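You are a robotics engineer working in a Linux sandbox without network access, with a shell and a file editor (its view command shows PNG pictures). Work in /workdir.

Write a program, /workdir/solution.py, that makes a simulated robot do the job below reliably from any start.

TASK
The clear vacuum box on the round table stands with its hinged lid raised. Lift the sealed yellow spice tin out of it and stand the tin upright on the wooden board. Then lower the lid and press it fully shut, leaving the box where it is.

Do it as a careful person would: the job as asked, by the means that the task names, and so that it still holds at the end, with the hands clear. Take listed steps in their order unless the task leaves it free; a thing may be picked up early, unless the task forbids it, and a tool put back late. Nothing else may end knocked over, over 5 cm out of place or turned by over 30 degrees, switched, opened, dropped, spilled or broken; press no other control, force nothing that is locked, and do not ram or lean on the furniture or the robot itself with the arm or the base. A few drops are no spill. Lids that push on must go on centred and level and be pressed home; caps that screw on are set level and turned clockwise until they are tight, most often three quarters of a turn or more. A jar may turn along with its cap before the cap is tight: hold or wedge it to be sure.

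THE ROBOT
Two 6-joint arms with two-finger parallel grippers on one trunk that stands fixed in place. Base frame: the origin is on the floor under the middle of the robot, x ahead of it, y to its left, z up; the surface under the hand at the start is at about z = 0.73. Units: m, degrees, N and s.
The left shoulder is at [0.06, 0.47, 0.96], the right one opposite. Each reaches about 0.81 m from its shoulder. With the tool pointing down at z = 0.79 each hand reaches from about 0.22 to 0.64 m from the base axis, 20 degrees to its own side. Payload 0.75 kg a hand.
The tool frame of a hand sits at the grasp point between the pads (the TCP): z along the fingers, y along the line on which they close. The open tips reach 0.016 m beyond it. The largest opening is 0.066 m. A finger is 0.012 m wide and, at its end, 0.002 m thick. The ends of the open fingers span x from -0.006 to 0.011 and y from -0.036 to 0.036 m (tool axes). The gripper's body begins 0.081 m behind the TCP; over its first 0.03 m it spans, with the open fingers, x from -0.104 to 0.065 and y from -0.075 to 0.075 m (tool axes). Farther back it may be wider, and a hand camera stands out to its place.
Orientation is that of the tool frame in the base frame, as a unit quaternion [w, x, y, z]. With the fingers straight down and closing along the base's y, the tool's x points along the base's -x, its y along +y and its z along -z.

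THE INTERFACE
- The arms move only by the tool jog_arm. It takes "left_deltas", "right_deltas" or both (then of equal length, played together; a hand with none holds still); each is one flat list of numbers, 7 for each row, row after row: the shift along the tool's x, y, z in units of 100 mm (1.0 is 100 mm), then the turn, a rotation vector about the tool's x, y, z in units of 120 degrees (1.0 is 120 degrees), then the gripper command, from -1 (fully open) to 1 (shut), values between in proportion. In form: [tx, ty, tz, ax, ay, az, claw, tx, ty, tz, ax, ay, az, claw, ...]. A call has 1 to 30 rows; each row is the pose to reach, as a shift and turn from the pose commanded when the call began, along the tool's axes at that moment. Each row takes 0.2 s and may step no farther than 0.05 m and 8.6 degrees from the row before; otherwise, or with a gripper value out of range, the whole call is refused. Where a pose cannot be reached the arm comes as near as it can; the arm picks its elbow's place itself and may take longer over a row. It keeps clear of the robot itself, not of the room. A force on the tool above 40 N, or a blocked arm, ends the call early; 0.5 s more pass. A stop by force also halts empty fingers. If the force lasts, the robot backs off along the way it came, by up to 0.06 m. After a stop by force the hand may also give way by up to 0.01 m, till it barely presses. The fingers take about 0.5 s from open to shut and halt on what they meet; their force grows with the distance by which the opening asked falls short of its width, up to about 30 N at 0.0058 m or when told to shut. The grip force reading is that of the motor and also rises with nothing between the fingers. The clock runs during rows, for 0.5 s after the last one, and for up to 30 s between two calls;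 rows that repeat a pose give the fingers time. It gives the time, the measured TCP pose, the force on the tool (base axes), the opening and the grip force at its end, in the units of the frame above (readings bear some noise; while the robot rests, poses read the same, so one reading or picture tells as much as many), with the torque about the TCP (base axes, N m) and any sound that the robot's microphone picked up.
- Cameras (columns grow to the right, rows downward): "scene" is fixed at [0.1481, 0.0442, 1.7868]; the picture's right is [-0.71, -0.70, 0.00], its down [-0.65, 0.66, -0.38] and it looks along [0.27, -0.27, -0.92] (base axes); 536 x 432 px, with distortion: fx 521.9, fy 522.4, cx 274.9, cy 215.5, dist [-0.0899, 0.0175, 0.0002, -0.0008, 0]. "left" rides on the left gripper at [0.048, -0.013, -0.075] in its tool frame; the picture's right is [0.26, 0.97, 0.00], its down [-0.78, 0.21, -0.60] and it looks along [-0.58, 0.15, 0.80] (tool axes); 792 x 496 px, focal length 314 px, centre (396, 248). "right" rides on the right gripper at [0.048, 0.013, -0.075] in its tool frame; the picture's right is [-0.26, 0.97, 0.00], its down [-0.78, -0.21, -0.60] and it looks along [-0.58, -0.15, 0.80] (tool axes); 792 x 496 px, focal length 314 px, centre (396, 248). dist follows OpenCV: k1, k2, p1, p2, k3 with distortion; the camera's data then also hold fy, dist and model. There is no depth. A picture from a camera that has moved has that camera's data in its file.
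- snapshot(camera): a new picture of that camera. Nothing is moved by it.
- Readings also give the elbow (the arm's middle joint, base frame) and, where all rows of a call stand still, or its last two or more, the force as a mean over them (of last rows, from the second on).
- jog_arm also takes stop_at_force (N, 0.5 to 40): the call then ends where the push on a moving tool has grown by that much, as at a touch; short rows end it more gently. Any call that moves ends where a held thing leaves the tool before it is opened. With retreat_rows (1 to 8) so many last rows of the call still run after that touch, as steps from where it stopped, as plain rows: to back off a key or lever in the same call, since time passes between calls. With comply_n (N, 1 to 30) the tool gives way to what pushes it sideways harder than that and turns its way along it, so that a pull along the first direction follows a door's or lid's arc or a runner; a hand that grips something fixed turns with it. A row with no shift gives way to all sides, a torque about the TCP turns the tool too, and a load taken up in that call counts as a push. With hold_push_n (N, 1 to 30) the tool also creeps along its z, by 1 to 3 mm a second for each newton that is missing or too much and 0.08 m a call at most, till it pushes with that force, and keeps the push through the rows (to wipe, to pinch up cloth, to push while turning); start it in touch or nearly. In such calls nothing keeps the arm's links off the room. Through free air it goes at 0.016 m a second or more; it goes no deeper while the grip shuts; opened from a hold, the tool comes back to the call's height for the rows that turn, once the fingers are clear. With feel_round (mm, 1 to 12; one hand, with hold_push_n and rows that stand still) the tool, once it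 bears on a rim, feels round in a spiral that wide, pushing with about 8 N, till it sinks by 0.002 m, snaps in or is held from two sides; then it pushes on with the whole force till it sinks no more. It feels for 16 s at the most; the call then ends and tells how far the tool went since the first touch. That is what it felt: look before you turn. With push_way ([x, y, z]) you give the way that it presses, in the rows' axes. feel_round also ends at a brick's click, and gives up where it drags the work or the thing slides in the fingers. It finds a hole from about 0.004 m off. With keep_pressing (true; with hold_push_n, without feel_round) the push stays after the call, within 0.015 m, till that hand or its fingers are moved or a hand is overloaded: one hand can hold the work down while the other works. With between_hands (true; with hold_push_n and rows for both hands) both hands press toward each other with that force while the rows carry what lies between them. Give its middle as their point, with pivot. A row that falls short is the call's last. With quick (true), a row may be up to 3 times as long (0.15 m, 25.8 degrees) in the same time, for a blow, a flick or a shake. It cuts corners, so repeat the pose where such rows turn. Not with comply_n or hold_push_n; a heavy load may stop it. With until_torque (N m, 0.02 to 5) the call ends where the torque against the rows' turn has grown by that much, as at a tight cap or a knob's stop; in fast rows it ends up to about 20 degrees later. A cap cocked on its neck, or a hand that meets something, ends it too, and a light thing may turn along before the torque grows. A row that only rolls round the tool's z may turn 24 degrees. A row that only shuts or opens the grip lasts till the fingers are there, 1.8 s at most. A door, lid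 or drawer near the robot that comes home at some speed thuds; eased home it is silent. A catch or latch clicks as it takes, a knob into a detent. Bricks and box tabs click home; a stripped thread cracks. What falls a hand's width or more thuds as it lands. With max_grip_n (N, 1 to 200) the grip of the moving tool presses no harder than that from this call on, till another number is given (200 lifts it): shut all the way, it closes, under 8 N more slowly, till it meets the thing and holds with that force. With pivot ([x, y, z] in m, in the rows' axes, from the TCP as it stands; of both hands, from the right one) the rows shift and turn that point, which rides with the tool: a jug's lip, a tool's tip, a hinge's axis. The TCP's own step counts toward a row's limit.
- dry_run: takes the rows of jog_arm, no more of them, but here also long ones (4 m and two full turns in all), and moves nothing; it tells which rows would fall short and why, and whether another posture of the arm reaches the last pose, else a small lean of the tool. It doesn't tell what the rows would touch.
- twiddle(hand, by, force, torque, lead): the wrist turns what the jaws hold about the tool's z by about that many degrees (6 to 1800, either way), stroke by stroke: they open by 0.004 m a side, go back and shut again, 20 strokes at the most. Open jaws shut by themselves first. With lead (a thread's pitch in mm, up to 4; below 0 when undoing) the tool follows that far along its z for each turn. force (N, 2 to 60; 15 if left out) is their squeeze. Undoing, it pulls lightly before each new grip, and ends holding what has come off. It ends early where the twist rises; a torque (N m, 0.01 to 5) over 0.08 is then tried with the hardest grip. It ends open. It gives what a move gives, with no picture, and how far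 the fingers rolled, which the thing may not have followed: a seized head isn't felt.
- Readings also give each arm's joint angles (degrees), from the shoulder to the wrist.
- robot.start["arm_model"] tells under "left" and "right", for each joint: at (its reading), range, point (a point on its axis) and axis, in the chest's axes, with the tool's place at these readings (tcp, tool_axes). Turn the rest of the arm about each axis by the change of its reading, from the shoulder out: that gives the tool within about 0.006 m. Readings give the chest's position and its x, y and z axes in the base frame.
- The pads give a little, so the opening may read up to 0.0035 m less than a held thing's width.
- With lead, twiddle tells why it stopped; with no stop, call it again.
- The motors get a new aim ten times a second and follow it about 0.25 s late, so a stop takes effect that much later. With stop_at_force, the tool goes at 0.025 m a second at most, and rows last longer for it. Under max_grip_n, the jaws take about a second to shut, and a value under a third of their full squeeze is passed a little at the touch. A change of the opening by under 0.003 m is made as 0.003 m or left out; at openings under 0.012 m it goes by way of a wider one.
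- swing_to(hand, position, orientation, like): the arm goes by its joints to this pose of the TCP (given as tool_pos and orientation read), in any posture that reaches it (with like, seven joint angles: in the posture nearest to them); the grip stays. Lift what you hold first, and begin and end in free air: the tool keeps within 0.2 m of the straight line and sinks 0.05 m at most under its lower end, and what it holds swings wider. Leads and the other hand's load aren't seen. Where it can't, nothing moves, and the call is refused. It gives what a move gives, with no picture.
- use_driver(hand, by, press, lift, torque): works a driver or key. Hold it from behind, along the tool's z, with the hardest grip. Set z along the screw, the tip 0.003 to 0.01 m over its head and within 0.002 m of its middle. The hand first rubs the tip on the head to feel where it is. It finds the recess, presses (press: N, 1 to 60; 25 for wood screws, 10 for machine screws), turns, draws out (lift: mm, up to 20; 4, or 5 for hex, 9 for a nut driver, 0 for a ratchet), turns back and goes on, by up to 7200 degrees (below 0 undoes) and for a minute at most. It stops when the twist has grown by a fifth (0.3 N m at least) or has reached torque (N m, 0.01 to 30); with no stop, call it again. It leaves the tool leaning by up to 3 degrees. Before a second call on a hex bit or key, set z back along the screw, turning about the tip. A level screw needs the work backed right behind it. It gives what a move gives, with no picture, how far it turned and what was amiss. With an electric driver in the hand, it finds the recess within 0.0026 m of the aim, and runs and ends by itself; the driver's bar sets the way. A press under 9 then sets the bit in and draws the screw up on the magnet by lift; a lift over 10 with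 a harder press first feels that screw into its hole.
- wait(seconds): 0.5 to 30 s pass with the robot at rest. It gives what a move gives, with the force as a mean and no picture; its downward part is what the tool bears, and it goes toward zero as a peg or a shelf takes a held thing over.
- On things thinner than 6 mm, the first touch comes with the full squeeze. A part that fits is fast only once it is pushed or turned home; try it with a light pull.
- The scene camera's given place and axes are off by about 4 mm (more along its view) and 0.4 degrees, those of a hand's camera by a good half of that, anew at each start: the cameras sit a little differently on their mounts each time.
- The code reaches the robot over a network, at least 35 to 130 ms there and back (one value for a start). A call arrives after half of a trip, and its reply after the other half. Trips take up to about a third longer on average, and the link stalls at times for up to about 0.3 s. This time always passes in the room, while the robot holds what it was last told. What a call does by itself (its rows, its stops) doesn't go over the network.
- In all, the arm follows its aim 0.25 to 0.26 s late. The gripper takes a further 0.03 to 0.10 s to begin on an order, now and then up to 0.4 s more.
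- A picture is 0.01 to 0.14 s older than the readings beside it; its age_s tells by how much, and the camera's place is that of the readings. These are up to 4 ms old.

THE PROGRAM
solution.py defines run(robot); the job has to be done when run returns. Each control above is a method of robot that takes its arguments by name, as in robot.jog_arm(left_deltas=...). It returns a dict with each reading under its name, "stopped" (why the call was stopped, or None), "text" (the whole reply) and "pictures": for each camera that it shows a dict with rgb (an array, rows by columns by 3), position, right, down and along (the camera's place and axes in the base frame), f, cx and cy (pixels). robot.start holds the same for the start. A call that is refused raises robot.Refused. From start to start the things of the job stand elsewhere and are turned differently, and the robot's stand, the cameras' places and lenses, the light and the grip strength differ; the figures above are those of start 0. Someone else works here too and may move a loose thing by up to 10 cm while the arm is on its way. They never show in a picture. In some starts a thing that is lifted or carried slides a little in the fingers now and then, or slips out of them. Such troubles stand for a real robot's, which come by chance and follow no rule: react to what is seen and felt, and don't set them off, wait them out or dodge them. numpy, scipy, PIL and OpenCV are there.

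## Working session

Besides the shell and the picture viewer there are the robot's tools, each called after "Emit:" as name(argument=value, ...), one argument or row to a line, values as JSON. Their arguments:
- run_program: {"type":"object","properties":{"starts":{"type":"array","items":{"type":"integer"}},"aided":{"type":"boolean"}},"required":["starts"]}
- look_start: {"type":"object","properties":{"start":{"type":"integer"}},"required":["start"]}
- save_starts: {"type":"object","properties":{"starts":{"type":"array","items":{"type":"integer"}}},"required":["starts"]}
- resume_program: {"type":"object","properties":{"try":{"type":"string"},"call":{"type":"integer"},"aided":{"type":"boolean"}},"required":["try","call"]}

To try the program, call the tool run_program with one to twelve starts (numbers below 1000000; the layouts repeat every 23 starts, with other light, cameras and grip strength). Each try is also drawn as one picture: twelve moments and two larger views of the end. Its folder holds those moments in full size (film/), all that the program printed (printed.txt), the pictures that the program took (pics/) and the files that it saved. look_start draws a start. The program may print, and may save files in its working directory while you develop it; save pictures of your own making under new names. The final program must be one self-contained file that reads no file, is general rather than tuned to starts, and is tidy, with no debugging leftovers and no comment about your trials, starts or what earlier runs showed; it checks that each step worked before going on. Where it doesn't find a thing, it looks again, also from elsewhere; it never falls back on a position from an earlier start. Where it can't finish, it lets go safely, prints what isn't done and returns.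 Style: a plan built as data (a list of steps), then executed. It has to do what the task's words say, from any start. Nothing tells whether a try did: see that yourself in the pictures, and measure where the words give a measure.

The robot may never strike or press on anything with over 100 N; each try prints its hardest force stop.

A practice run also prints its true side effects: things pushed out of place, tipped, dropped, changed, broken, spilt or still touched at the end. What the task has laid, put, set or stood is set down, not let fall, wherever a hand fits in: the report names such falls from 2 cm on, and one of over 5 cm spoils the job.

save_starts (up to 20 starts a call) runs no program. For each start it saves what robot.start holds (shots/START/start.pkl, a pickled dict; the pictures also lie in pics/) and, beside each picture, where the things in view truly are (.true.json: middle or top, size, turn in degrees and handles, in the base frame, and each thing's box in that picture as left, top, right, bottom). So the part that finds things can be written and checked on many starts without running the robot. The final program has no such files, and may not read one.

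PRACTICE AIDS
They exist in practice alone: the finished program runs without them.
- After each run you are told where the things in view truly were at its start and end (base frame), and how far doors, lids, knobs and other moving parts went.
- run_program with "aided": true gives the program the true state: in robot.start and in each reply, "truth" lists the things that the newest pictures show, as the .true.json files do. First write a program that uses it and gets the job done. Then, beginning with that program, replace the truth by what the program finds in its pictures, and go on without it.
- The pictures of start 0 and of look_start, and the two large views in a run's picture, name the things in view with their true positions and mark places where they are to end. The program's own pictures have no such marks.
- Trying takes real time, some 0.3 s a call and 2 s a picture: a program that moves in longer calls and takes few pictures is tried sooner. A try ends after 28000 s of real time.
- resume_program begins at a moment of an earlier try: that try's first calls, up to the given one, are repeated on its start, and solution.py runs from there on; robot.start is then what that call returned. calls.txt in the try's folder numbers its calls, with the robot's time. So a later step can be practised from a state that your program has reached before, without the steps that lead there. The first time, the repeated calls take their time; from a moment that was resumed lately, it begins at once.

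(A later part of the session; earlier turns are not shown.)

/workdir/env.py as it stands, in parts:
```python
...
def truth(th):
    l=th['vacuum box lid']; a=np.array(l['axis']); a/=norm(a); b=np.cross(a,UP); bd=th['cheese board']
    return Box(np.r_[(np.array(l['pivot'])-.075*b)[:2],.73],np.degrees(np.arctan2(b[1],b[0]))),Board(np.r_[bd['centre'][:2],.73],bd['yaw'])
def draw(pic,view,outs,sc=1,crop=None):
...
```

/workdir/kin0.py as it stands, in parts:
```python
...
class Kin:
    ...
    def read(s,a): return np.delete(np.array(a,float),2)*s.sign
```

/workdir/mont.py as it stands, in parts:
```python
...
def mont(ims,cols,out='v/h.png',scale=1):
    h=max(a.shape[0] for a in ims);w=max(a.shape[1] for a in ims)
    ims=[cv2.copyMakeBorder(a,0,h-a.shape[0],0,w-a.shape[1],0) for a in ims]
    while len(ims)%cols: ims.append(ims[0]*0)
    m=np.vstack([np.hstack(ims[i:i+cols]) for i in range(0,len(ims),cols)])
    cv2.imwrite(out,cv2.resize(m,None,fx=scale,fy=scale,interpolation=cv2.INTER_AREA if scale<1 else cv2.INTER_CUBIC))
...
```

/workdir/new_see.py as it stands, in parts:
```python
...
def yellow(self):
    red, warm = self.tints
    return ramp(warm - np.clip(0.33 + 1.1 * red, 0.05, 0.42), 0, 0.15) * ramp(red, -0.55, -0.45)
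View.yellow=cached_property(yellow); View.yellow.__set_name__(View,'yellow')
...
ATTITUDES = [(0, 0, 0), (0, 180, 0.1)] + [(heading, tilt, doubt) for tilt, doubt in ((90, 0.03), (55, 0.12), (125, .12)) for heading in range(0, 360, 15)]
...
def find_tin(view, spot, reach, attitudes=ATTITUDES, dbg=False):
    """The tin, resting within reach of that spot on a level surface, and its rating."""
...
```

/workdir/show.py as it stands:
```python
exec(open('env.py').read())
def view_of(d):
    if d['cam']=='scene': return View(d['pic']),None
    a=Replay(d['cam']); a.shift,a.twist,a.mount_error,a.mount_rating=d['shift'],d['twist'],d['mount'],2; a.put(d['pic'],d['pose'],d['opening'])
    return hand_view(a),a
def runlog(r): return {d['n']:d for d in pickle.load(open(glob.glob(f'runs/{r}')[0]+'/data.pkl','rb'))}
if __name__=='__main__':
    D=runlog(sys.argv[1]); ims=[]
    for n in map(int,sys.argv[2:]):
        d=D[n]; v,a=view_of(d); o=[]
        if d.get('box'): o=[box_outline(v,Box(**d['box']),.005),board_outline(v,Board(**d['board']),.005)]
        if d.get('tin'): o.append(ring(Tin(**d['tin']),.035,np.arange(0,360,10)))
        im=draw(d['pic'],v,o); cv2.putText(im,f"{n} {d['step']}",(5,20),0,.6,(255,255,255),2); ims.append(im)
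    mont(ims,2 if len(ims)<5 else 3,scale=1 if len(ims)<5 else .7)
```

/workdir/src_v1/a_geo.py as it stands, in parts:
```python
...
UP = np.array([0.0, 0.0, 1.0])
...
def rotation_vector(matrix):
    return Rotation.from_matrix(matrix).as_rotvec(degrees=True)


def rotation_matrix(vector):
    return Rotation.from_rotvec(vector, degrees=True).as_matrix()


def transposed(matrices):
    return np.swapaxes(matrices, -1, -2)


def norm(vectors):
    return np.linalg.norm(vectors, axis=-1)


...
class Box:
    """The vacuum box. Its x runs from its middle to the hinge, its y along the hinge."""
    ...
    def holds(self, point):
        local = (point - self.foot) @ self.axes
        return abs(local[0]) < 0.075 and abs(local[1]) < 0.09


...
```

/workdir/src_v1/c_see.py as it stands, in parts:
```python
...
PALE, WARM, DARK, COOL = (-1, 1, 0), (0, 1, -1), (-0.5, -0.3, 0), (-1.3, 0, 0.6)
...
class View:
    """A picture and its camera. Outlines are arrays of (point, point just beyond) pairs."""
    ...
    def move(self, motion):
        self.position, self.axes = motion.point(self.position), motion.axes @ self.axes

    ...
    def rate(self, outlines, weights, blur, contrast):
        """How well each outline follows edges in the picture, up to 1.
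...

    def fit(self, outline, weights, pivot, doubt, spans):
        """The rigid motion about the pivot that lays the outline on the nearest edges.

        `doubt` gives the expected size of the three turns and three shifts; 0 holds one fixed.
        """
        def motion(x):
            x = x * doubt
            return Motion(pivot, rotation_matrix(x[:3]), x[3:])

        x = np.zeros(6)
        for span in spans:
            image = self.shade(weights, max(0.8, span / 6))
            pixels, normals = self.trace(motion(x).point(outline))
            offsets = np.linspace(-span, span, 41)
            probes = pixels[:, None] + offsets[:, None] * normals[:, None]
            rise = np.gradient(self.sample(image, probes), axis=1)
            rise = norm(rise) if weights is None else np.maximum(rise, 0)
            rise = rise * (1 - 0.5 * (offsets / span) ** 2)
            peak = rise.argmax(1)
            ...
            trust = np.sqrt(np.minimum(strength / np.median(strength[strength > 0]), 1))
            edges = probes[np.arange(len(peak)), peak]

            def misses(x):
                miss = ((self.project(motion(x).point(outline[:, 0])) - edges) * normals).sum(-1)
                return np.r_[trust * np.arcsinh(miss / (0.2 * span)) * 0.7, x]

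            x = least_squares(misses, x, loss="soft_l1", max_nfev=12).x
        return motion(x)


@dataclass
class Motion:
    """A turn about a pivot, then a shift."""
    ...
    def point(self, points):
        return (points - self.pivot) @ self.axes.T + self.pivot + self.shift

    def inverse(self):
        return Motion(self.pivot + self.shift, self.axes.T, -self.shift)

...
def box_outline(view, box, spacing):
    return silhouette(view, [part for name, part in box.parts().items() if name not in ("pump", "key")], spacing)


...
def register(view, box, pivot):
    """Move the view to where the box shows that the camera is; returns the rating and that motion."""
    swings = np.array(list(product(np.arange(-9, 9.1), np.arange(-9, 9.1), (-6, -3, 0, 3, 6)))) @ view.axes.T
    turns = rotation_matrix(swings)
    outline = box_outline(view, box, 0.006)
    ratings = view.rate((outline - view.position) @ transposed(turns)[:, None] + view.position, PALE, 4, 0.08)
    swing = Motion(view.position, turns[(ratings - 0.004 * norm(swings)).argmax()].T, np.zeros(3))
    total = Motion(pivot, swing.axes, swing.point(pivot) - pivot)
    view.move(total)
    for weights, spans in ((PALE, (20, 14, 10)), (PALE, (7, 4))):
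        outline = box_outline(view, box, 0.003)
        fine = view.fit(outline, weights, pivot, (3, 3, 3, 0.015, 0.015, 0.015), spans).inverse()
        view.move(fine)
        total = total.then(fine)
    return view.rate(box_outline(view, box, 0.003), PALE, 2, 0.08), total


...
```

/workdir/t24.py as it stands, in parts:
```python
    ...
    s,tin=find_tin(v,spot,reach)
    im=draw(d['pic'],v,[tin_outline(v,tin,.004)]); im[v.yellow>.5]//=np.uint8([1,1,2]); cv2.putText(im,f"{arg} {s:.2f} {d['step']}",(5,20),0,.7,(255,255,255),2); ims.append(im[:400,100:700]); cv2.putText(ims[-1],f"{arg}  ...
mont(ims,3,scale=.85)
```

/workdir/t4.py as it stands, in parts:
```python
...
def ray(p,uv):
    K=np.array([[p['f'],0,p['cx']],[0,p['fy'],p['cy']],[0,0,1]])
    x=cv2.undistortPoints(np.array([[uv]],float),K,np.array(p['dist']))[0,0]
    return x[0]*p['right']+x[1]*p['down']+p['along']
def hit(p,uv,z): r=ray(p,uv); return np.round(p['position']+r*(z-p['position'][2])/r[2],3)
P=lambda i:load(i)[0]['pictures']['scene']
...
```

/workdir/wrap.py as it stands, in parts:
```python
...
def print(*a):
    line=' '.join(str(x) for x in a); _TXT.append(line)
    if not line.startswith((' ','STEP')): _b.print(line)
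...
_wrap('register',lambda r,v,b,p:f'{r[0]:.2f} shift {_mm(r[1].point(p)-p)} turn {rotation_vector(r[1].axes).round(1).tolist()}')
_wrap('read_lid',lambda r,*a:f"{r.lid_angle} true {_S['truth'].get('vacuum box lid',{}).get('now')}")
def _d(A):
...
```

```bash
cd /workdir && sed -i 's/ramp(red, -0.55, -0.45)/ramp(red, -0.45, -0.37)/' new_see.py && cat > t26.py <<'E'
exec(open('show.py').read().split("if __name__")[0]); exec(open('new_see.py').read())
if os.path.exists('new_reg.py') and 'old' not in sys.argv: exec(open('new_reg.py').read())
from multiprocessing import Pool
cv2.setNumThreads(1)
def job(r):
    D=runlog(r[5:]); res=[]
    for n,d in D.items():
        th={t['name']:t for t in d['truth'] or []}
        if n==1: TB,_=truth(th)
        if not d['step'].startswith('reach') or 'spice tin' not in th: continue
        c=np.array(th['spice tin']['centre'])
        d=dict(d,shift=np.zeros(3),twist=np.eye(3))
        v,a=view_of(d); box=Box(**d['box'])
        if not TB.holds(c) or norm(a.position-c)<.06: continue
        t=time.time(); s,m=register(v,box,a.position); t=time.time()-t
        rt,tin=find_tin(v,box.foot+.006*UP,.06,ATTITUDES[:1] if th['spice tin']['tilt']<10 else ATTITUDES)
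        e=((tin.middle-box.foot)@box.axes-(c-TB.foot)@TB.axes)*1e3
        sh=(m.point(a.position)-a.position-(box.foot-TB.foot))*1e3
        res.append((r[9:],n,a.hand[0],s,*e,*sh,*rotation_vector(m.axes),t))
    return res
if __name__=='__main__':
    with Pool(2) as p: R=sum(p.map(job,sorted(glob.glob('runs/01[012]_*'))),[])
    A=np.array([x[3:] for x in R]); print(len(R),'rating, tin err, hand shift, turn, time\n',np.percentile(np.abs(A),[10,50,90,100],axis=0).round(2))
    for x in R:
        if 'all' in sys.argv or norm(np.array(x[4:7]))>5.5: print(x[0],x[1],x[2],f'{x[3]:.2f}',np.round(x[4:7]),np.round(x[7:10]),np.round(x[10:13],1))
E
time python3 t26.py all
```

```text
81 rating, tin err, hand shift, turn, time
 [[ 0.44  0.59  0.15  0.39  0.36  1.14  0.32  0.85  0.25  0.58  0.16]
 [ 0.59  1.69  0.63  1.62  2.24  4.22  2.19  1.92  1.23  2.19  0.19]
 [ 0.81  3.85  2.7   3.73  7.16  9.37  5.39  3.52  3.07  4.31  0.27]
 [ 0.88 40.66 41.38 12.34 20.28 35.07 10.76  7.34  6.07  5.91  0.33]]
start13 2 l 0.81 [ 2. -0. -2.] [-2. -7.  5.] [-3.5 -1.3  3.1]
start13 3 l 0.42 [-2. -3. -3.] [-6. -5. -1.] [-4.3 -0.9  4.2]
start13 7 l 0.82 [ 2. -0. -1.] [ 0. -7.  5.] [-3.6 -0.   3.2]
start13 8 l 0.48 [-2. -2. -3.] [-5. -4. -1.] [-4.8 -0.2  4.5]
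start0 2 r 0.66 [-2.  0.  3.] [1. 6. 3.] [-1.4 -2.  -2. ]
start0 3 r 0.54 [ 1.  1. -0.] [0. 4. 3.] [-1.1 -1.3 -1.1]
start0 4 r 0.79 [ 2.  1. -4.] [ 5. -4.  3.] [-0.7 -0.2 -1.9]
start0 5 r 0.72 [ 2.  0. -2.] [ 2. -0.  2.] [-0.9 -1.  -1.6]
start0 6 r 0.78 [ 2.  0. -2.] [ 2. -1.  2.] [-1.1 -0.8 -1.6]
start0 7 r 0.66 [ 2. -0.  1.] [1. 1. 2.] [-1.6 -0.9 -1.5]
start1 2 r 0.75 [ 2.  1. -4.] [-1.  3.  3.] [ 2.  -0.6  1.6]
start1 3 l 0.69 [ 2. -0. -4.] [ 2. -6.  2.] [ 2.4 -2.1 -1.3]
start1 4 l 0.54 [ 3. -3. -0.] [ 1. -9.  2.] [ 4.4 -1.4 -2.6]
start10 2 l 0.52 [ 4.  1. -1.] [-2. -6.  3.] [ 2.5 -2.1 -4.5]
start10 3 l 0.48 [-0. -0.  1.] [-5. -6.  1.] [ 2.5 -2.8 -4.1]
start10 4 l 0.56 [10.  0. -1.] [  6. -18.   5.] [ 4.8 -0.2 -2.2]
start10 5 l 0.56 [ 4.  0. -3.] [-1. -5.  2.] [ 2.  -2.2 -4.3]
start10 6 l 0.60 [ 2.  0. -1.] [-2. -5.  1.] [ 2.  -2.2 -4.2]
start10 7 l 0.46 [ 4.  0. -1.] [-2. -6.  1.] [ 2.2 -1.7 -5.2]
start10 10 l 0.58 [1. 0. 1.] [-3. -7.  3.] [ 2.7 -2.5 -4.1]
start10 11 r 0.55 [ 2.  4. -1.] [ 8. -4. -8.] [ 1.1  4.6 -0.5]
start35 2 r 0.83 [ 2.  0. -2.] [ 2. -7.  1.] [ 3.5  2.7 -3.1]
start35 3 r 0.62 [0. 1. 0.] [-0. -3. -0.] [ 2.6  1.6 -3.2]
start35 4 r 0.47 [ 2.  1. -0.] [ 3. -5. -1.] [ 3.5  2.  -2.3]
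start35 5 r 0.48 [ 2.  2. -3.] [ 3. -3.  2.] [ 2.4  2.5 -2.7]
start35 6 r 0.48 [1. 0. 1.] [ 2. -3.  1.] [ 2.4  1.9 -2.9]
start35 7 r 0.35 [-0.  6. -2.] [ 6.  2. -0.] [ 1.7  5.1 -1.2]
start6 2 r 0.85 [ 2. -1.  3.] [ 3. -5.  1.] [0.3 1.3 1.2]
start6 3 r 0.67 [1. 0. 1.] [ 1. -3.  0.] [-0.4  0.6  0.8]
start6 4 r 0.55 [-1.  4. -2.] [ 3.  2. -2.] [-1.3  1.   1.4]
start8 2 l 0.65 [ 2. -0. -1.] [-0. -2.  0.] [-1.2  0.3  2.2]
start8 3 l 0.55 [ 4. -1.  3.] [0. 0. 1.] [-0.8  0.1  2.4]
start8 4 l 0.79 [ 1.  2. -3.] [-7.  5. -7.] [-1.5  0.3  2.4]
start8 5 l 0.66 [ 1.  2. -3.] [-5.  8. -5.] [-1.7  1.   3. ]
start8 6 l 0.64 [ 1.  2. -2.] [-5.  8. -6.] [-1.7  0.8  3. ]
start11 2 l 0.58 [-1.  1.  3.] [-1. -2. -2.] [ 2.8 -0.5 -1.7]
start11 3 l 0.46 [0. 1. 1.] [-3. -3. -3.] [ 2.6 -0.4 -2.5]
start11 4 r 0.23 [-41.  41.   4.] [20. 35.  6.] [ 7.3 -6.1 -2.5]
start11 5 l 0.76 [ 2.  1. -4.] [-1.  3. -6.] [ 1.1 -0.5 -2. ]
start11 6 l 0.59 [-2.  1.  2.] [-2. -1. -3.] [ 2.6 -0.7 -2. ]
start11 7 l 0.45 [0. 1. 0.] [-2. -2. -3.] [ 2.5 -0.3 -2.6]
start14 2 r 0.86 [2. 0. 1.] [ 3. -8. -1.] [ 3.   4.4 -2.2]
start14 3 r 0.57 [2. 0. 1.] [ 2. -7. -3.] [ 1.9  3.1 -3.2]
start14 4 r 0.67 [ 2.  3. -2.] [ 12. -17.  -4.] [ 1.8  2.7 -5.1]
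start14 5 r 0.33 [  5. -11.  12.] [  8. -25.  11.] [-1.1  3.3 -5.9]
start14 6 r 0.39 [-1.  4. -4.] [ 13. -13. -10.] [ 2.6  0.6 -5.2]
start15 2 l 0.59 [-1.  0.  1.] [-0.  1. -0.] [ 2.8 -1.6 -5.2]
start15 3 l 0.44 [-5.  0.  1.] [-4.  4. -0.] [ 2.4 -2.4 -4.9]
start16 2 l 0.83 [ 2.  0. -1.] [ 3.  2. -0.] [ 1.9  1.6 -1.2]
start16 3 l 0.61 [2. 0. 2.] [ 2.  1. -1.] [ 1.7  1.  -1.2]
start16 4 l 0.66 [ 5.  1. -2.] [ 9. -3.  1.] [2.6 3.5 0.1]
start16 5 l 0.64 [-1.  0.  1.] [ 0.  3. -2.] [ 1.5  1.  -0.6]
start16 6 l 0.77 [3. 1. 3.] [10.  2.  3.] [ 2.   2.7 -0. ]
start16 7 l 0.62 [ 2.  1. -2.] [ 3.  4. -1.] [ 1.3  1.7 -1.1]
start16 8 l 0.64 [-1.  0.  2.] [ 0.  3. -2.] [ 1.5  1.  -0.5]
start16 9 l 0.63 [ 2.  1. -3.] [ 0.  3. -1.] [ 1.3  0.9 -0.6]
start16 10 l 0.65 [ 1.  0. -1.] [ 0.  3. -1.] [ 1.2  1.2 -0.7]
start16 11 l 0.54 [-1.  1.  1.] [ 0.  3. -2.] [ 1.3  1.2 -0.7]
start18 2 l 0.85 [ 2. -1.  1.] [-2. -5.  2.] [-0.8  0.3  1.3]
start18 3 l 0.55 [ 1. -2. -1.] [-3. -1.  1.] [-1.7 -1.7  0.9]
start18 4 l 0.56 [ 1. -1.  1.] [-4. -1.  0.] [-1.7 -1.4  0.8]
start19 2 l 0.61 [ 2.  1. -1.] [-2. -3.  2.] [ 2.  -2.5 -3.4]
start19 3 l 0.47 [ 2.  0. -1.] [-2. -2.  2.] [ 2.  -2.6 -3.5]
start2 2 r 0.87 [ 2. -1.  2.] [1. 1. 5.] [ 0.5 -1.9  1.5]
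start2 3 r 0.61 [ 2. -2. -3.] [-1.  3.  3.] [ 1.1 -1.9  1. ]
start2 4 l 0.81 [-1.  0. -1.] [ 2.  9. -3.] [-1.7  1.   0.2]
start2 5 l 0.63 [-0.  1. -3.] [ 3.  8. -4.] [-1.1 -0.1  0.7]
start20 2 l 0.58 [ 3. -1. -5.] [  2. -15.   3.] [ 2.7 -3.1 -2.3]
start20 3 l 0.46 [ 2. -0.  0.] [-0. -8.  3.] [-0.3 -3.4 -1.9]
start20 4 l 0.49 [ 2. -1.  0.] [  0. -10.   3.] [ 0.4 -3.  -2.7]
start4 2 r 0.66 [-1. -0.  1.] [ 2. -3.  1.] [-2.1  0.5  2.7]
start4 3 r 0.54 [-1. -0.  1.] [ 2. -1.  1.] [-2.3  0.4  2.7]
start4 4 r 0.37 [-11.  -1.  -0.] [-8.  6. -2.] [-5.2 -2.4  3.9]
start5 2 l 0.65 [ 6.  1. -4.] [-4. -3. -4.] [ 3.5 -0.8 -1.6]
start5 3 l 0.48 [ 3.  1. -1.] [-5. -5. -5.] [ 3.2 -0.4 -2.2]
start5 4 l 0.49 [ 3.  1. -2.] [-5. -5. -5.] [ 3.2 -0.4 -2.2]
start7 2 r 0.88 [ 2.  0. -4.] [-2.  3. -0.] [1.8 0.  0.1]
start7 3 r 0.60 [1. 1. 2.] [-2.  4.  0.] [ 1.6  0.1 -0.3]
start9 2 l 0.59 [1. 0. 2.] [  0. -11.   7.] [-0.3  0.7  3.4]
start9 3 l 0.43 [ 1.  1. -0.] [-3. -5.  4.] [-1.4 -0.5  2.2]
start9 4 l 0.44 [ 1.  1. -0.] [-4. -6.  4.] [-1.4 -0.5  2.5]
real	0m23.149s
user	0m42.179s
sys	0m1.365s
```

```bash
cd /workdir && cat > new_reg.py <<'E'
POSE_DOUBT = np.array([3, 3, 3, 0.009, 0.009, 0.005])
MIX=float(os.environ.get('MIX',.5)); LAST=os.environ.get('LAST','P')
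def register(view, box, pivot, doubt=1.0):
    """Move the view to where the box shows that the camera is; returns the rating and that motion."""
    doubt = doubt * POSE_DOUBT

    def rating(outlines, blur):
        return (1-MIX)*view.rate(outlines, PALE, blur, 0.08) + MIX*view.rate(outlines, None, blur, 0.08)

    draws = np.random.default_rng(0).normal(size=(5000, 6))
    turns, moves = rotation_matrix(draws[:, :3] * doubt[:3]), draws[:, 3:] * doubt[3:]
    outline = box_outline(view, box, 0.008)
    rough = rating((outline - pivot) @ transposed(turns)[:, None] + pivot + moves[:, None, None], 4) - 0.003 * norm(draws) ** 2
    outline, fitted = box_outline(view, box, 0.003), []
    for index in np.argsort(-rough)[:6]:
        x = view.fit_(outline, PALE, pivot, doubt, (14, 10, 7, 4), draws[index])
        if LAST=='N': x = view.fit_(outline, None, pivot, doubt, (4, 3), x)
        motion = Motion(pivot, rotation_matrix(x[:3] * doubt[:3]), x[3:] * doubt[3:])
        fitted.append((rating(motion.point(outline), 2) - 0.002 * x @ x, motion.inverse()))
    best, motion = max(fitted, key=lambda pair: pair[0])
    view.move(motion)
    return best, motion
import inspect
_s=open('src/c_see.py').read(); _s=_s[_s.index('    def fit('):_s.index('@dataclass\nclass Motion')]
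import textwrap; exec(textwrap.dedent(_s).replace('def fit(self, outline, weights, pivot, doubt, spans)','def fit_(self, outline, weights, pivot, doubt, spans, x)').replace('    x = np.zeros(6)\n','').replace('return motion(x)\n\n','return x\n'))
View.fit_=fit_
E
for o in "0 P" "0.5 P" "0.5 N"; do set -- $o; echo MIX $1 LAST $2; MIX=$1 LAST=$2 python3 t26.py; done
```

```text
MIX 0 LAST P
81 rating, tin err, hand shift, turn, time
 [[ 0.45  0.63  0.13  0.42  0.29  1.13  0.45  0.55  0.3   0.57  0.54]
 [ 0.6   1.65  0.6   1.46  1.94  3.63  2.14  1.96  1.19  2.24  0.68]
 [ 0.81  2.8   2.17  3.71  5.41  7.96  5.22  3.16  3.11  4.26  0.95]
 [ 0.87 19.39 33.25 11.11 12.33 25.9   8.12  3.94  4.59  5.36  1.3 ]]
start0 4 r 0.79 [ 3.  1. -5.] [ 5. -4.  3.] [-0.6 -0.3 -1.9]
start11 4 r 0.23 [19. 33. 11.] [ 5. 21.  7.] [ 0.3 -3.7 -5.4]
start14 5 r 0.33 [ 4. -8.  7.] [  8. -26.   3.] [ 2.   1.7 -4.8]
start16 4 l 0.66 [ 5.  1. -2.] [ 9. -3.  1.] [2.6 3.4 0.2]
start20 2 l 0.58 [ 3. -1. -5.] [  2. -14.   3.] [ 2.3 -3.  -2.2]
start5 2 l 0.64 [ 6.  1. -4.] [-4. -3. -4.] [ 3.4 -0.8 -1.6]
MIX 0.5 LAST P
81 rating, tin err, hand shift, turn, time
 [[ 0.49  0.48  0.12  0.47  0.42  1.13  0.54  0.65  0.3   0.64  0.55]
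 [ 0.67  1.62  0.57  1.47  1.97  3.94  2.14  1.88  1.09  2.21  0.7 ]
 [ 0.85  2.74  2.35  3.77  5.15  7.91  5.21  2.87  3.01  4.25  0.94]
 [ 0.91  5.51  7.89  6.95 12.19 25.9   8.13  3.97  4.59  5.24  1.07]]
start0 4 r 0.83 [ 3.  1. -5.] [ 5. -4.  3.] [-0.6 -0.3 -1.9]
start14 5 r 0.34 [ 4. -8.  7.] [  8. -26.   3.] [ 2.   1.7 -4.8]
start20 2 l 0.63 [ 3. -1. -5.] [  2. -14.   3.] [ 2.3 -3.1 -2.2]
start5 2 l 0.72 [ 6.  1. -4.] [-4. -3. -4.] [ 3.4 -0.8 -1.6]
MIX 0.5 LAST N
81 rating, tin err, hand shift, turn, time
 [[ 0.49  0.49  0.17  0.25  0.43  1.07  0.43  0.55  0.27  0.56  0.66]
 [ 0.66  1.58  0.63  1.41  2.01  3.72  2.17  1.78  1.15  2.1   0.87]
 [ 0.83  2.76  2.09  3.65  4.75  7.83  5.06  3.06  2.94  3.99  1.12]
 [ 0.91  5.42  6.91  6.18 12.32 24.98  8.55  4.54  4.23  5.32  1.28]]
start0 4 r 0.83 [ 3.  1. -5.] [ 4. -4.  3.] [-0.6 -0.5 -1.9]
start10 11 r 0.56 [ 2.  5. -0.] [ 6. -3. -9.] [ 1.1  3.4 -0.9]
start14 5 r 0.34 [ 4. -7.  6.] [  8. -25.   2.] [ 2.3  1.6 -4.9]
start20 2 l 0.62 [ 3. -1. -5.] [  2. -13.   3.] [ 1.7 -3.1 -2.1]
start5 2 l 0.72 [ 5.  1. -4.] [-4. -3. -4.] [ 3.5 -0.7 -1.5]
```

```bash
cd /workdir && cat > t27.py <<'E'
exec(open('show.py').read().split("if __name__")[0]); exec(open('new_see.py').read()); exec(open('new_reg.py').read())
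from multiprocessing import Pool
import copy
cv2.setNumThreads(1)
ANG=(0,12,25,40,55,72,90)
def job(r):
    D=runlog(r[5:]); res=[]; k=0
    for n,d in D.items():
        th={t['name']:t for t in d['truth'] or []}
        if n==1: TB,_=truth(th)
        if not d['step'].startswith(('swing','lower')) or d['cam']=='scene': continue
        k+=1
        if k>4: break
        d=dict(d,shift=np.zeros(3),twist=np.eye(3))
        v,a=view_of(d); box=Box(**d['box']); v.fields={}; o=[]
        for ang in ANG:
            s,m=register(copy.copy(v),replace(box,lid_angle=ang),a.position); o.append((s,m))
        now=th.get('vacuum box lid',{}).get('now',-1); i=int(np.argmax([x[0] for x in o])); m=o[i][1]
        sh=(m.point(a.position)-a.position-(box.foot-TB.foot))*1e3
        res.append(f"{r[9:]:8}{n:3} {a.hand[0]} {d['step'][:5]} true {now:3.0f} best {ANG[i]:2} "+' '.join(f'{x[0]:.2f}' for x in o)+f" {sh.round()} {rotation_vector(m.axes).round(1)}")
    return res
if __name__=='__main__':
    with Pool(2) as p: print('\n'.join(sum(p.map(job,sorted(glob.glob('runs/01[012]_*'))),[])))
E
time python3 t27.py; grep -A14 "STEP swing" runs/012_start9/log.txt | cut -c1-170| head -40
```

```text
start13  14 r swing true  90 best 90 0.41 0.40 0.40 0.43 0.45 0.47 0.63 [ 4. -2. -1.] [-1.1  0.9  1. ]
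start13  15 l lower true  24 best 25 0.41 0.59 0.83 0.45 0.33 0.29 0.26 [ -4. -10.   3.] [-3.7 -0.4  2.2]
start0   12 r swing true  90 best 90 0.54 0.36 0.33 0.33 0.36 0.50 0.75 [-1.  2. -3.] [-1.9 -1.  -0.8]
start0   13 r lower true  24 best 25 0.51 0.66 0.83 0.44 0.41 0.35 0.16 [ 1. -1.  0.] [-1.2  0.4 -0.6]
start1   15 r swing true  90 best 90 0.50 0.31 0.26 0.31 0.30 0.39 0.78 [-2.  6.  2.] [ 1.1 -2.1  1.7]
start1   16 l lower true  23 best 25 0.42 0.59 0.82 0.42 0.37 0.23 0.25 [ 2. -2.  3.] [ 3.1 -1.7 -0.1]
start35  12 r swing true  90 best 90 0.46 0.29 0.24 0.33 0.31 0.52 0.74 [-1. -2. -1.] [ 2.5  1.2 -3. ]
start35  13 r lower true  25 best 25 0.50 0.63 0.80 0.47 0.38 0.33 0.19 [-1. -3.  1.] [ 2.7  1.8 -2.8]
start6    9 r swing true  90 best 90 0.52 0.32 0.27 0.35 0.33 0.43 0.80 [-1. -1.  1.] [-0.1  0.2  2.1]
start6   10 l lower true  24 best 25 0.44 0.57 0.86 0.43 0.33 0.26 0.26 [0. 0. 2.] [-0.7  1.3  2. ]
start8   12 l swing true  90 best 90 0.63 0.50 0.44 0.29 0.48 0.68 0.79 [-0. -4.  2.] [-2.4  0.7  1.6]
start8   13 l lower true  90 best 90 0.66 0.52 0.51 0.35 0.42 0.59 0.81 [-2. -4.  1.] [-2.3  0.4  1.7]
start8   14 l lower true  90 best 90 0.69 0.63 0.62 0.46 0.67 0.62 0.85 [-2. -4.  1.] [-2.4  0.4  2.1]
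start8   15 l lower true  90 best 90 0.64 0.47 0.51 0.38 0.42 0.60 0.88 [-2. -3.  1.] [-2.3  0.4  1.7]
start15  14 r swing true  90 best 90 0.56 0.39 0.29 0.30 0.30 0.44 0.63 [ 1. -1. -4.] [ 0.1 -0.3 -0.2]
start15  15 l lower true  25 best 25 0.42 0.46 0.83 0.40 0.29 0.17 0.13 [-0.  3. -0.] [ 2.  -1.3 -5.1]
start16  16 r swing true  90 best 90 0.39 0.26 0.21 0.18 0.22 0.30 0.60 [-4.  2.  9.] [ 1.1 -0.1 -1.2]
start16  18 r swing true  90 best 90 0.36 0.27 0.20 0.19 0.22 0.30 0.61 [-4.  1.  9.] [ 1.1 -0.  -1.1]
start16  19 l swing true  90 best 90 0.55 0.49 0.53 0.44 0.41 0.59 0.78 [-1.  3. -1.] [ 1.   1.1 -0.6]
start16  20 l lower true  24 best 25 0.39 0.56 0.76 0.36 0.30 0.18 0.19 [-2.  2.  1.] [ 1.7  0.3 -0.9]
start18  18 r swing true  90 best 90 0.50 0.42 0.35 0.38 0.29 0.44 0.76 [ 3. -2. -2.] [-0.7  0.3 -0.1]
start18  19 l lower true  24 best 25 0.45 0.53 0.79 0.46 0.45 0.31 0.25 [-4. -1.  2.] [-1.6  0.6  1.1]
start19  17 r swing true  90 best 90 0.53 0.36 0.24 0.23 0.26 0.37 0.70 [-0.  4. -0.] [ 0.8 -1.8  0.7]
start19  18 l lower true  25 best 25 0.40 0.46 0.85 0.40 0.26 0.27 0.22 [-3. -3. -1.] [ 0.9 -2.7 -3.4]
start2   16 r swing true  90 best 90 0.47 0.29 0.21 0.35 0.30 0.39 0.76 [-0.  3.  2.] [-0.9 -2.7  1.8]
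start2   17 l lower true  24 best 25 0.50 0.55 0.84 0.55 0.53 0.37 0.35 [-2.  3.  3.] [-1.   1.8 -1.3]
start20  10 l swing true  90 best 90 0.66 0.43 0.43 0.29 0.40 0.61 0.81 [ 3. -3. -0.] [ 1.1 -3.6  0.2]
start20  11 l lower true  25 best 25 0.39 0.55 0.73 0.44 0.30 0.18 0.16 [ 0. -3. -2.] [ 1.5 -4.   0.3]
start4    9 r swing true  90 best 90 0.51 0.40 0.30 0.40 0.32 0.46 0.77 [ 2. -4. -1.] [-1.8 -0.4  3.5]
start4   10 r lower true  25 best 25 0.38 0.62 0.79 0.49 0.31 0.30 0.14 [-0. -3. -3.] [-1.6 -0.7  3.3]
start9   10 r swing true  90 best 90 0.38 0.33 0.26 0.24 0.28 0.34 0.58 [-10.  -6.  -7.] [ 1.  -1.7 -0.7]
start9   11 r swing true  90 best 90 0.45 0.32 0.23 0.19 0.29 0.34 0.53 [  3.  -4. -11.] [ 2.6  0.7 -0.7]
start9   12 l lower true  27 best 25 0.41 0.48 0.83 0.41 0.30 0.23 0.22 [-8. -0. -2.] [-1.9 -3.1  3.4]
STEP swing the lid down
   plan_route: 0.72 m, joints [87. 47. 18.  4. 55.  7.], z 0.982..1.144 (0.0s)
    t=96.7 right at [382.4, -18.1, 980.6] F [-8.0, -14.0, -1.0] o 65.9 g 0.1 slack 38
   view 10 mount 0.80 [0.0, 0.0, 0.0] ([0.302, -0.176, 0.777], 0)
   register: 0.35 shift [-14.7, -9.4, -8.8] turn [1.3, -2.5, -0.8] (0.3s)
    t=99.9 right at [368.0, -26.7, 972.7] F [-9.0, -13.0, -3.0] o 0.0 g 16.3 slack 38
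   plan_route: 0.14 m, joints [11. 24. 53. 10. 31. 13.], z 0.977..1.031 (0.9s)
    t=103.7 right at [496.1, -33.2, 1028.5] F [-11.0, -9.0, -2.0] o 0.0 g 16.8 slack -4
   STOPPED stopped in row 6 (right hand): the force on the tool passed its limit at 40 N (the readings are from after the stop); the commanded pose is now the measured on
    t=106.2 right at [494.6, -32.6, 1017.7] F [8.0, 8.0, 2.0] o 0.0 g 0.0 slack 4
Planning anew after: swing the lid down: stopped in row 6 (right hand): the force on the tool passed its limit at 40 N (the readings are from after the stop); the command
   plan_lid_push: right (-0.136, -0.065, 0) hd 94 tilt 35 lean 0 xz -0.57 (0.3s)
   plan_lid_push: left (-0.157, 0, -0.002) hd 4 tilt 5 lean 0 xz -0.09 (0.7s)
STEP park the left arm
STEP swing the lid down
   plan_route: 0.14 m, joints [10. 22. 48.  6. 31. 11.], z 0.969..1.026 (1.4s)
    t=110.9 right at [374.4, -30.5, 970.1] F [14.0, 19.0, 2.0] o 0.0 g 0.0 slack 34
    t=112.7 right at [373.4, -30.6, 970.3] F [9.0, 12.0, -1.0] o 65.9 g 0.1 slack 34
   view 11 mount 0.80 [0.0, 0.0, 0.0] ([0.302, -0.176, 0.777], 0)
   register: 0.37 shift [15.1, 3.0, -2.6] turn [1.3, 3.1, 0.1] (0.3s)
    t=115.9 right at [388.2, -27.8, 968.2] F [7.0, 12.0, -2.0] o 0.0 g 18.0 slack 34
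   plan_route: 0.13 m, joints [ 9. 17. 32.  6. 18. 11.], z 0.970..1.028 (1.0s)
    t=119.5 right at [493.5, -31.7, 1027.5] F [-21.0, -20.0, -9.0] o 0.0 g 18.4 slack 23
    t=121.3 right at [495.0, -31.6, 974.1] F [4.0, 4.0, 7.0] o 0.0 g 17.6 slack 33
    t=126.7 right at [381.4, 76.9, 896.4] F [1.0, 2.0, 7.0] o 0.0 g 17.8 slack 26
STEP park the right arm
    t=128.7 right at [381.5, 76.3, 946.0] F [-1.0, -3.0, -10.0] o 0.0 g 17.6 slack 28
   plan_route: 0.85 m, joints [94. 64. 40. 10. 52. 14.], z 0.957..1.135 (0.0s)
    t=138.8 right at [229.9, -595.2, 1135.3] F [10.0, -6.0, 9.0] o 0.0 g 18.0 slack 16
real	1m15.342s
user	2m16.235s
sys	0m6.725s
```

```bash
cd /workdir && cat > t28.py <<'E'
exec(open('show.py').read().split("if __name__")[0]); exec(open('new_see.py').read()); exec(open('new_reg.py').read())
ims=[]
for arg in sys.argv[1:]:
    r,n=arg.split(':'); d=dict(runlog(r)[int(n)],shift=np.zeros(3),twist=np.eye(3)); v,a=view_of(d); box=Box(**d['box'])
    s,m=register(v,box,a.position); im=draw(d['pic'],v,[box_outline(v,box,.004)]); cv2.putText(im,f"{arg} {s:.2f}",(5,20),0,.7,(0,255,255),2); ims.append(im)
mont(ims,2)
E
python3 t28.py 012_start9:10 012_start16:16 012_start14:5 012_start11:4; grep -E "plan_lid_push" runs/012_*/log.txt | cut -c6-100
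```

```text
012_start15/log.txt:   plan_lid_push: right (-0.136, -0.065, 0) hd 95 tilt 35 lean 0 xz -0.57 (
012_start15/log.txt:   plan_lid_push: left (-0.157, 0, -0.002) hd -5 tilt 20 lean 0 xz -0.34 (0
012_start16/log.txt:   plan_lid_push: right (-0.136, -0.065, 0) hd 95 tilt 30 lean 0 xz -0.50 (
012_start16/log.txt:   plan_lid_push: left (-0.157, 0, -0.002) hd 5 tilt 0 lean 0 xz -0.00 (1.1
012_start16/log.txt:   plan_lid_push: right (-0.136, -0.065, 0) hd 95 tilt 30 lean 0 xz -0.50 (
012_start16/log.txt:   plan_lid_push: left (-0.157, 0, -0.002) hd 5 tilt 0 lean 0 xz -0.00 (1.1
012_start16/log.txt:   plan_lid_push: left (-0.136, -0.065, 0) hd -15 tilt 20 lean 20 xz -0.00 
012_start16/log.txt:   plan_lid_push: left (-0.157, 0, -0.002) hd 5 tilt 0 lean 0 xz -0.00 (1.1
012_start18/log.txt:   plan_lid_push: right (-0.136, -0.065, 0) hd 85 tilt 20 lean 0 xz -0.34 (
012_start18/log.txt:   plan_lid_push: left (-0.157, 0, -0.002) hd -5 tilt 5 lean 0 xz -0.09 (0.
012_start19/log.txt:   plan_lid_push: right (-0.136, -0.065, 0) hd 95 tilt 30 lean 0 xz -0.50 (
012_start19/log.txt:   plan_lid_push: left (-0.157, 0, -0.002) hd 5 tilt 15 lean 0 xz -0.26 (0.
012_start2/log.txt:   plan_lid_push: right (-0.136, -0.065, 0) hd 85 tilt 20 lean 0 xz -0.34 (0
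012_start2/log.txt:   plan_lid_push: left (-0.157, 0, -0.002) hd -5 tilt 5 lean 0 xz -0.09 (0.9
012_start20/log.txt:   plan_lid_push: left (-0.157, 0, -0.002) hd 90 tilt 0 lean 0 xz -0.00 (4.
012_start20/log.txt:   plan_lid_push: left (-0.157, 0, -0.002) hd 120 tilt 0 lean 0 xz 0.00 (1.
012_start4/log.txt:   plan_lid_push: right (-0.136, -0.065, 0) hd 85 tilt 20 lean 0 xz -0.34 (1
012_start4/log.txt:   plan_lid_push: right (-0.157, 0, -0.002) hd 95 tilt 25 lean 0 xz -0.42 (0
012_start9/log.txt:   plan_lid_push: right (-0.136, -0.065, 0) hd 94 tilt 30 lean 0 xz -0.50 (0
012_start9/log.txt:   plan_lid_push: left (-0.157, 0, -0.002) hd 4 tilt 5 lean 0 xz -0.09 (0.8s
012_start9/log.txt:   plan_lid_push: right (-0.136, -0.065, 0) hd 94 tilt 35 lean 0 xz -0.57 (0
012_start9/log.txt:   plan_lid_push: left (-0.157, 0, -0.002) hd 4 tilt 5 lean 0 xz -0.09 (0.7s
```

View /workdir/v/h.png

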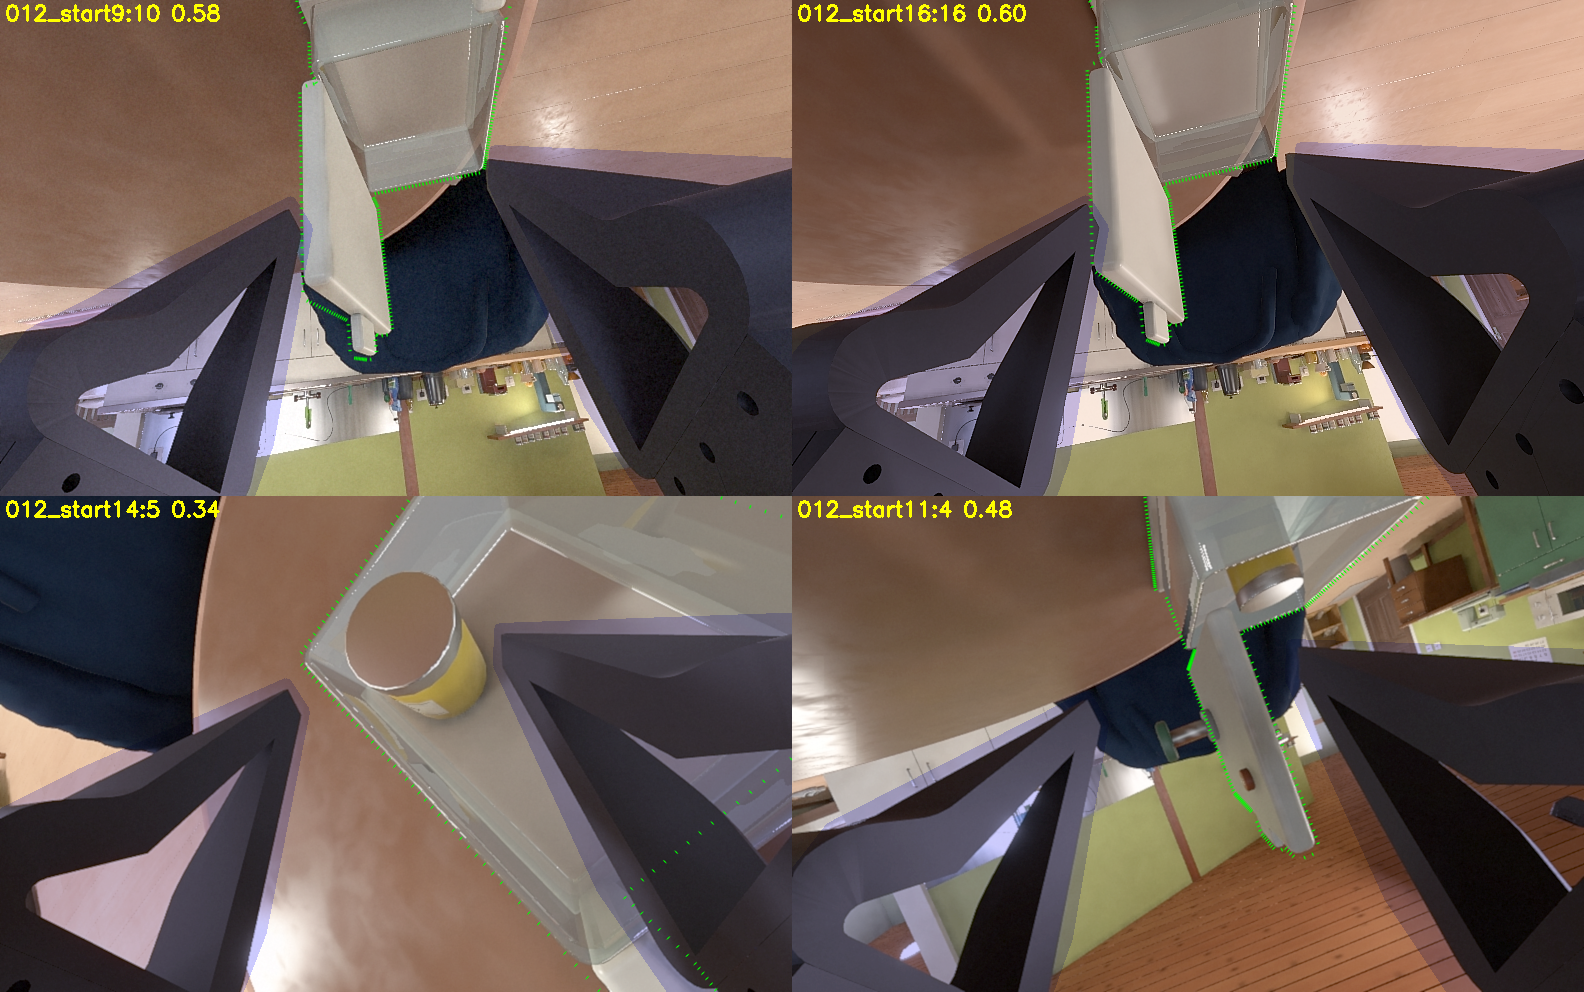

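```bash
cd /workdir && for f in runs/01[012]_*/log.txt; do echo -n "${f:9:8} "; sed -n '/STEP press the lid/,/STEP park/p' $f | grep -B2 -A1 "click" | grep -E "lag|t=" | sed -E 's/.*F (\[[^]]*\]).*slack ([-0-9]+)(.*)/F\1 s\2\3/' | tr -d '\n' | tr -s ' ' | cut -c1-200; echo; done; grep -h "heard" runs/01[012]_*/log.txt | sed -E 's/.*heard/heard/' | sort | uniq -c
```

```text
start0/l F[-9.0, -10.0, 11.0] s19 lag [2.5, 2.6, 15.0]F[0.0, -1.0, 14.0] s18 heard: click lag [2.3, 2.2, 13.7]

start1/l F[-1.0, 1.0, 12.0] s36 lag [0.9, 0.0, 5.8]F[-1.0, 3.0, 16.0] s36 heard: click lag [0.9, -0.2, 5.1]

start10/ 
start35/ F[-3.0, -4.0, 10.0] s16 lag [1.8, 2.4, 12.5]F[-4.0, -4.0, 11.0] s16 heard: click lag [1.7, 2.5, 12.6]

start6/l F[-2.0, 2.0, 16.0] s35 lag [1.2, -1.4, 8.7]F[2.0, 0.0, 17.0] s35 heard: click lag [2.0, -1.9, 8.3]

start8/l 
start11/ 
start14/ 
start15/ F[-9.0, 7.0, 8.0] s25 lag [0.7, -1.3, 8.7]F[-1.0, 0.0, 10.0] s25 heard: click lag [0.5, -1.1, 8.3]

start16/ F[0.0, -2.0, 15.0] s42 lag [1.2, -0.5, 4.9]F[2.0, -1.0, 18.0] s41 heard: click lag [1.2, -0.8, 4.0]

start18/ F[-2.0, 2.0, 12.0] s40 lag [0.3, -0.8, 4.8]F[2.0, -2.0, 13.0] s39 heard: click lag [0.4, -0.8, 3.7]

start19/ F[-9.0, 8.0, 9.0] s30 lag [0.8, -0.3, 8.5]F[-0.0, 0.0, 13.0] s29 heard: click lag [0.7, 0.2, 7.2]

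start2/l F[-2.0, 2.0, 13.0] s36 lag [-0.8, 0.1, 5.3]F[1.0, -1.0, 11.0] s35 heard: click lag [-0.8, 0.3, 4.0]

start20/ F[-2.0, 2.0, 14.0] s26 lag [-0.2, -0.3, 2.7]F[1.0, 0.0, 12.0] s26 heard: click lag [0.2, -0.3, 1.2]

start4/l F[-14.0, -16.0, 10.0] s18 lag [0.5, 0.7, 7.1]F[5.0, 6.0, 10.0] s17 heard: click lag [0.7, 0.7, 6.7]

start5/l 
start7/l 
start9/l F[-6.0, 6.0, 8.0] s36 lag [-1.1, -0.8, 4.4]F[-2.0, 1.0, 10.0] s35 heard: click lag [-1.0, -1.1, 3.9]

     12 heard: click
```

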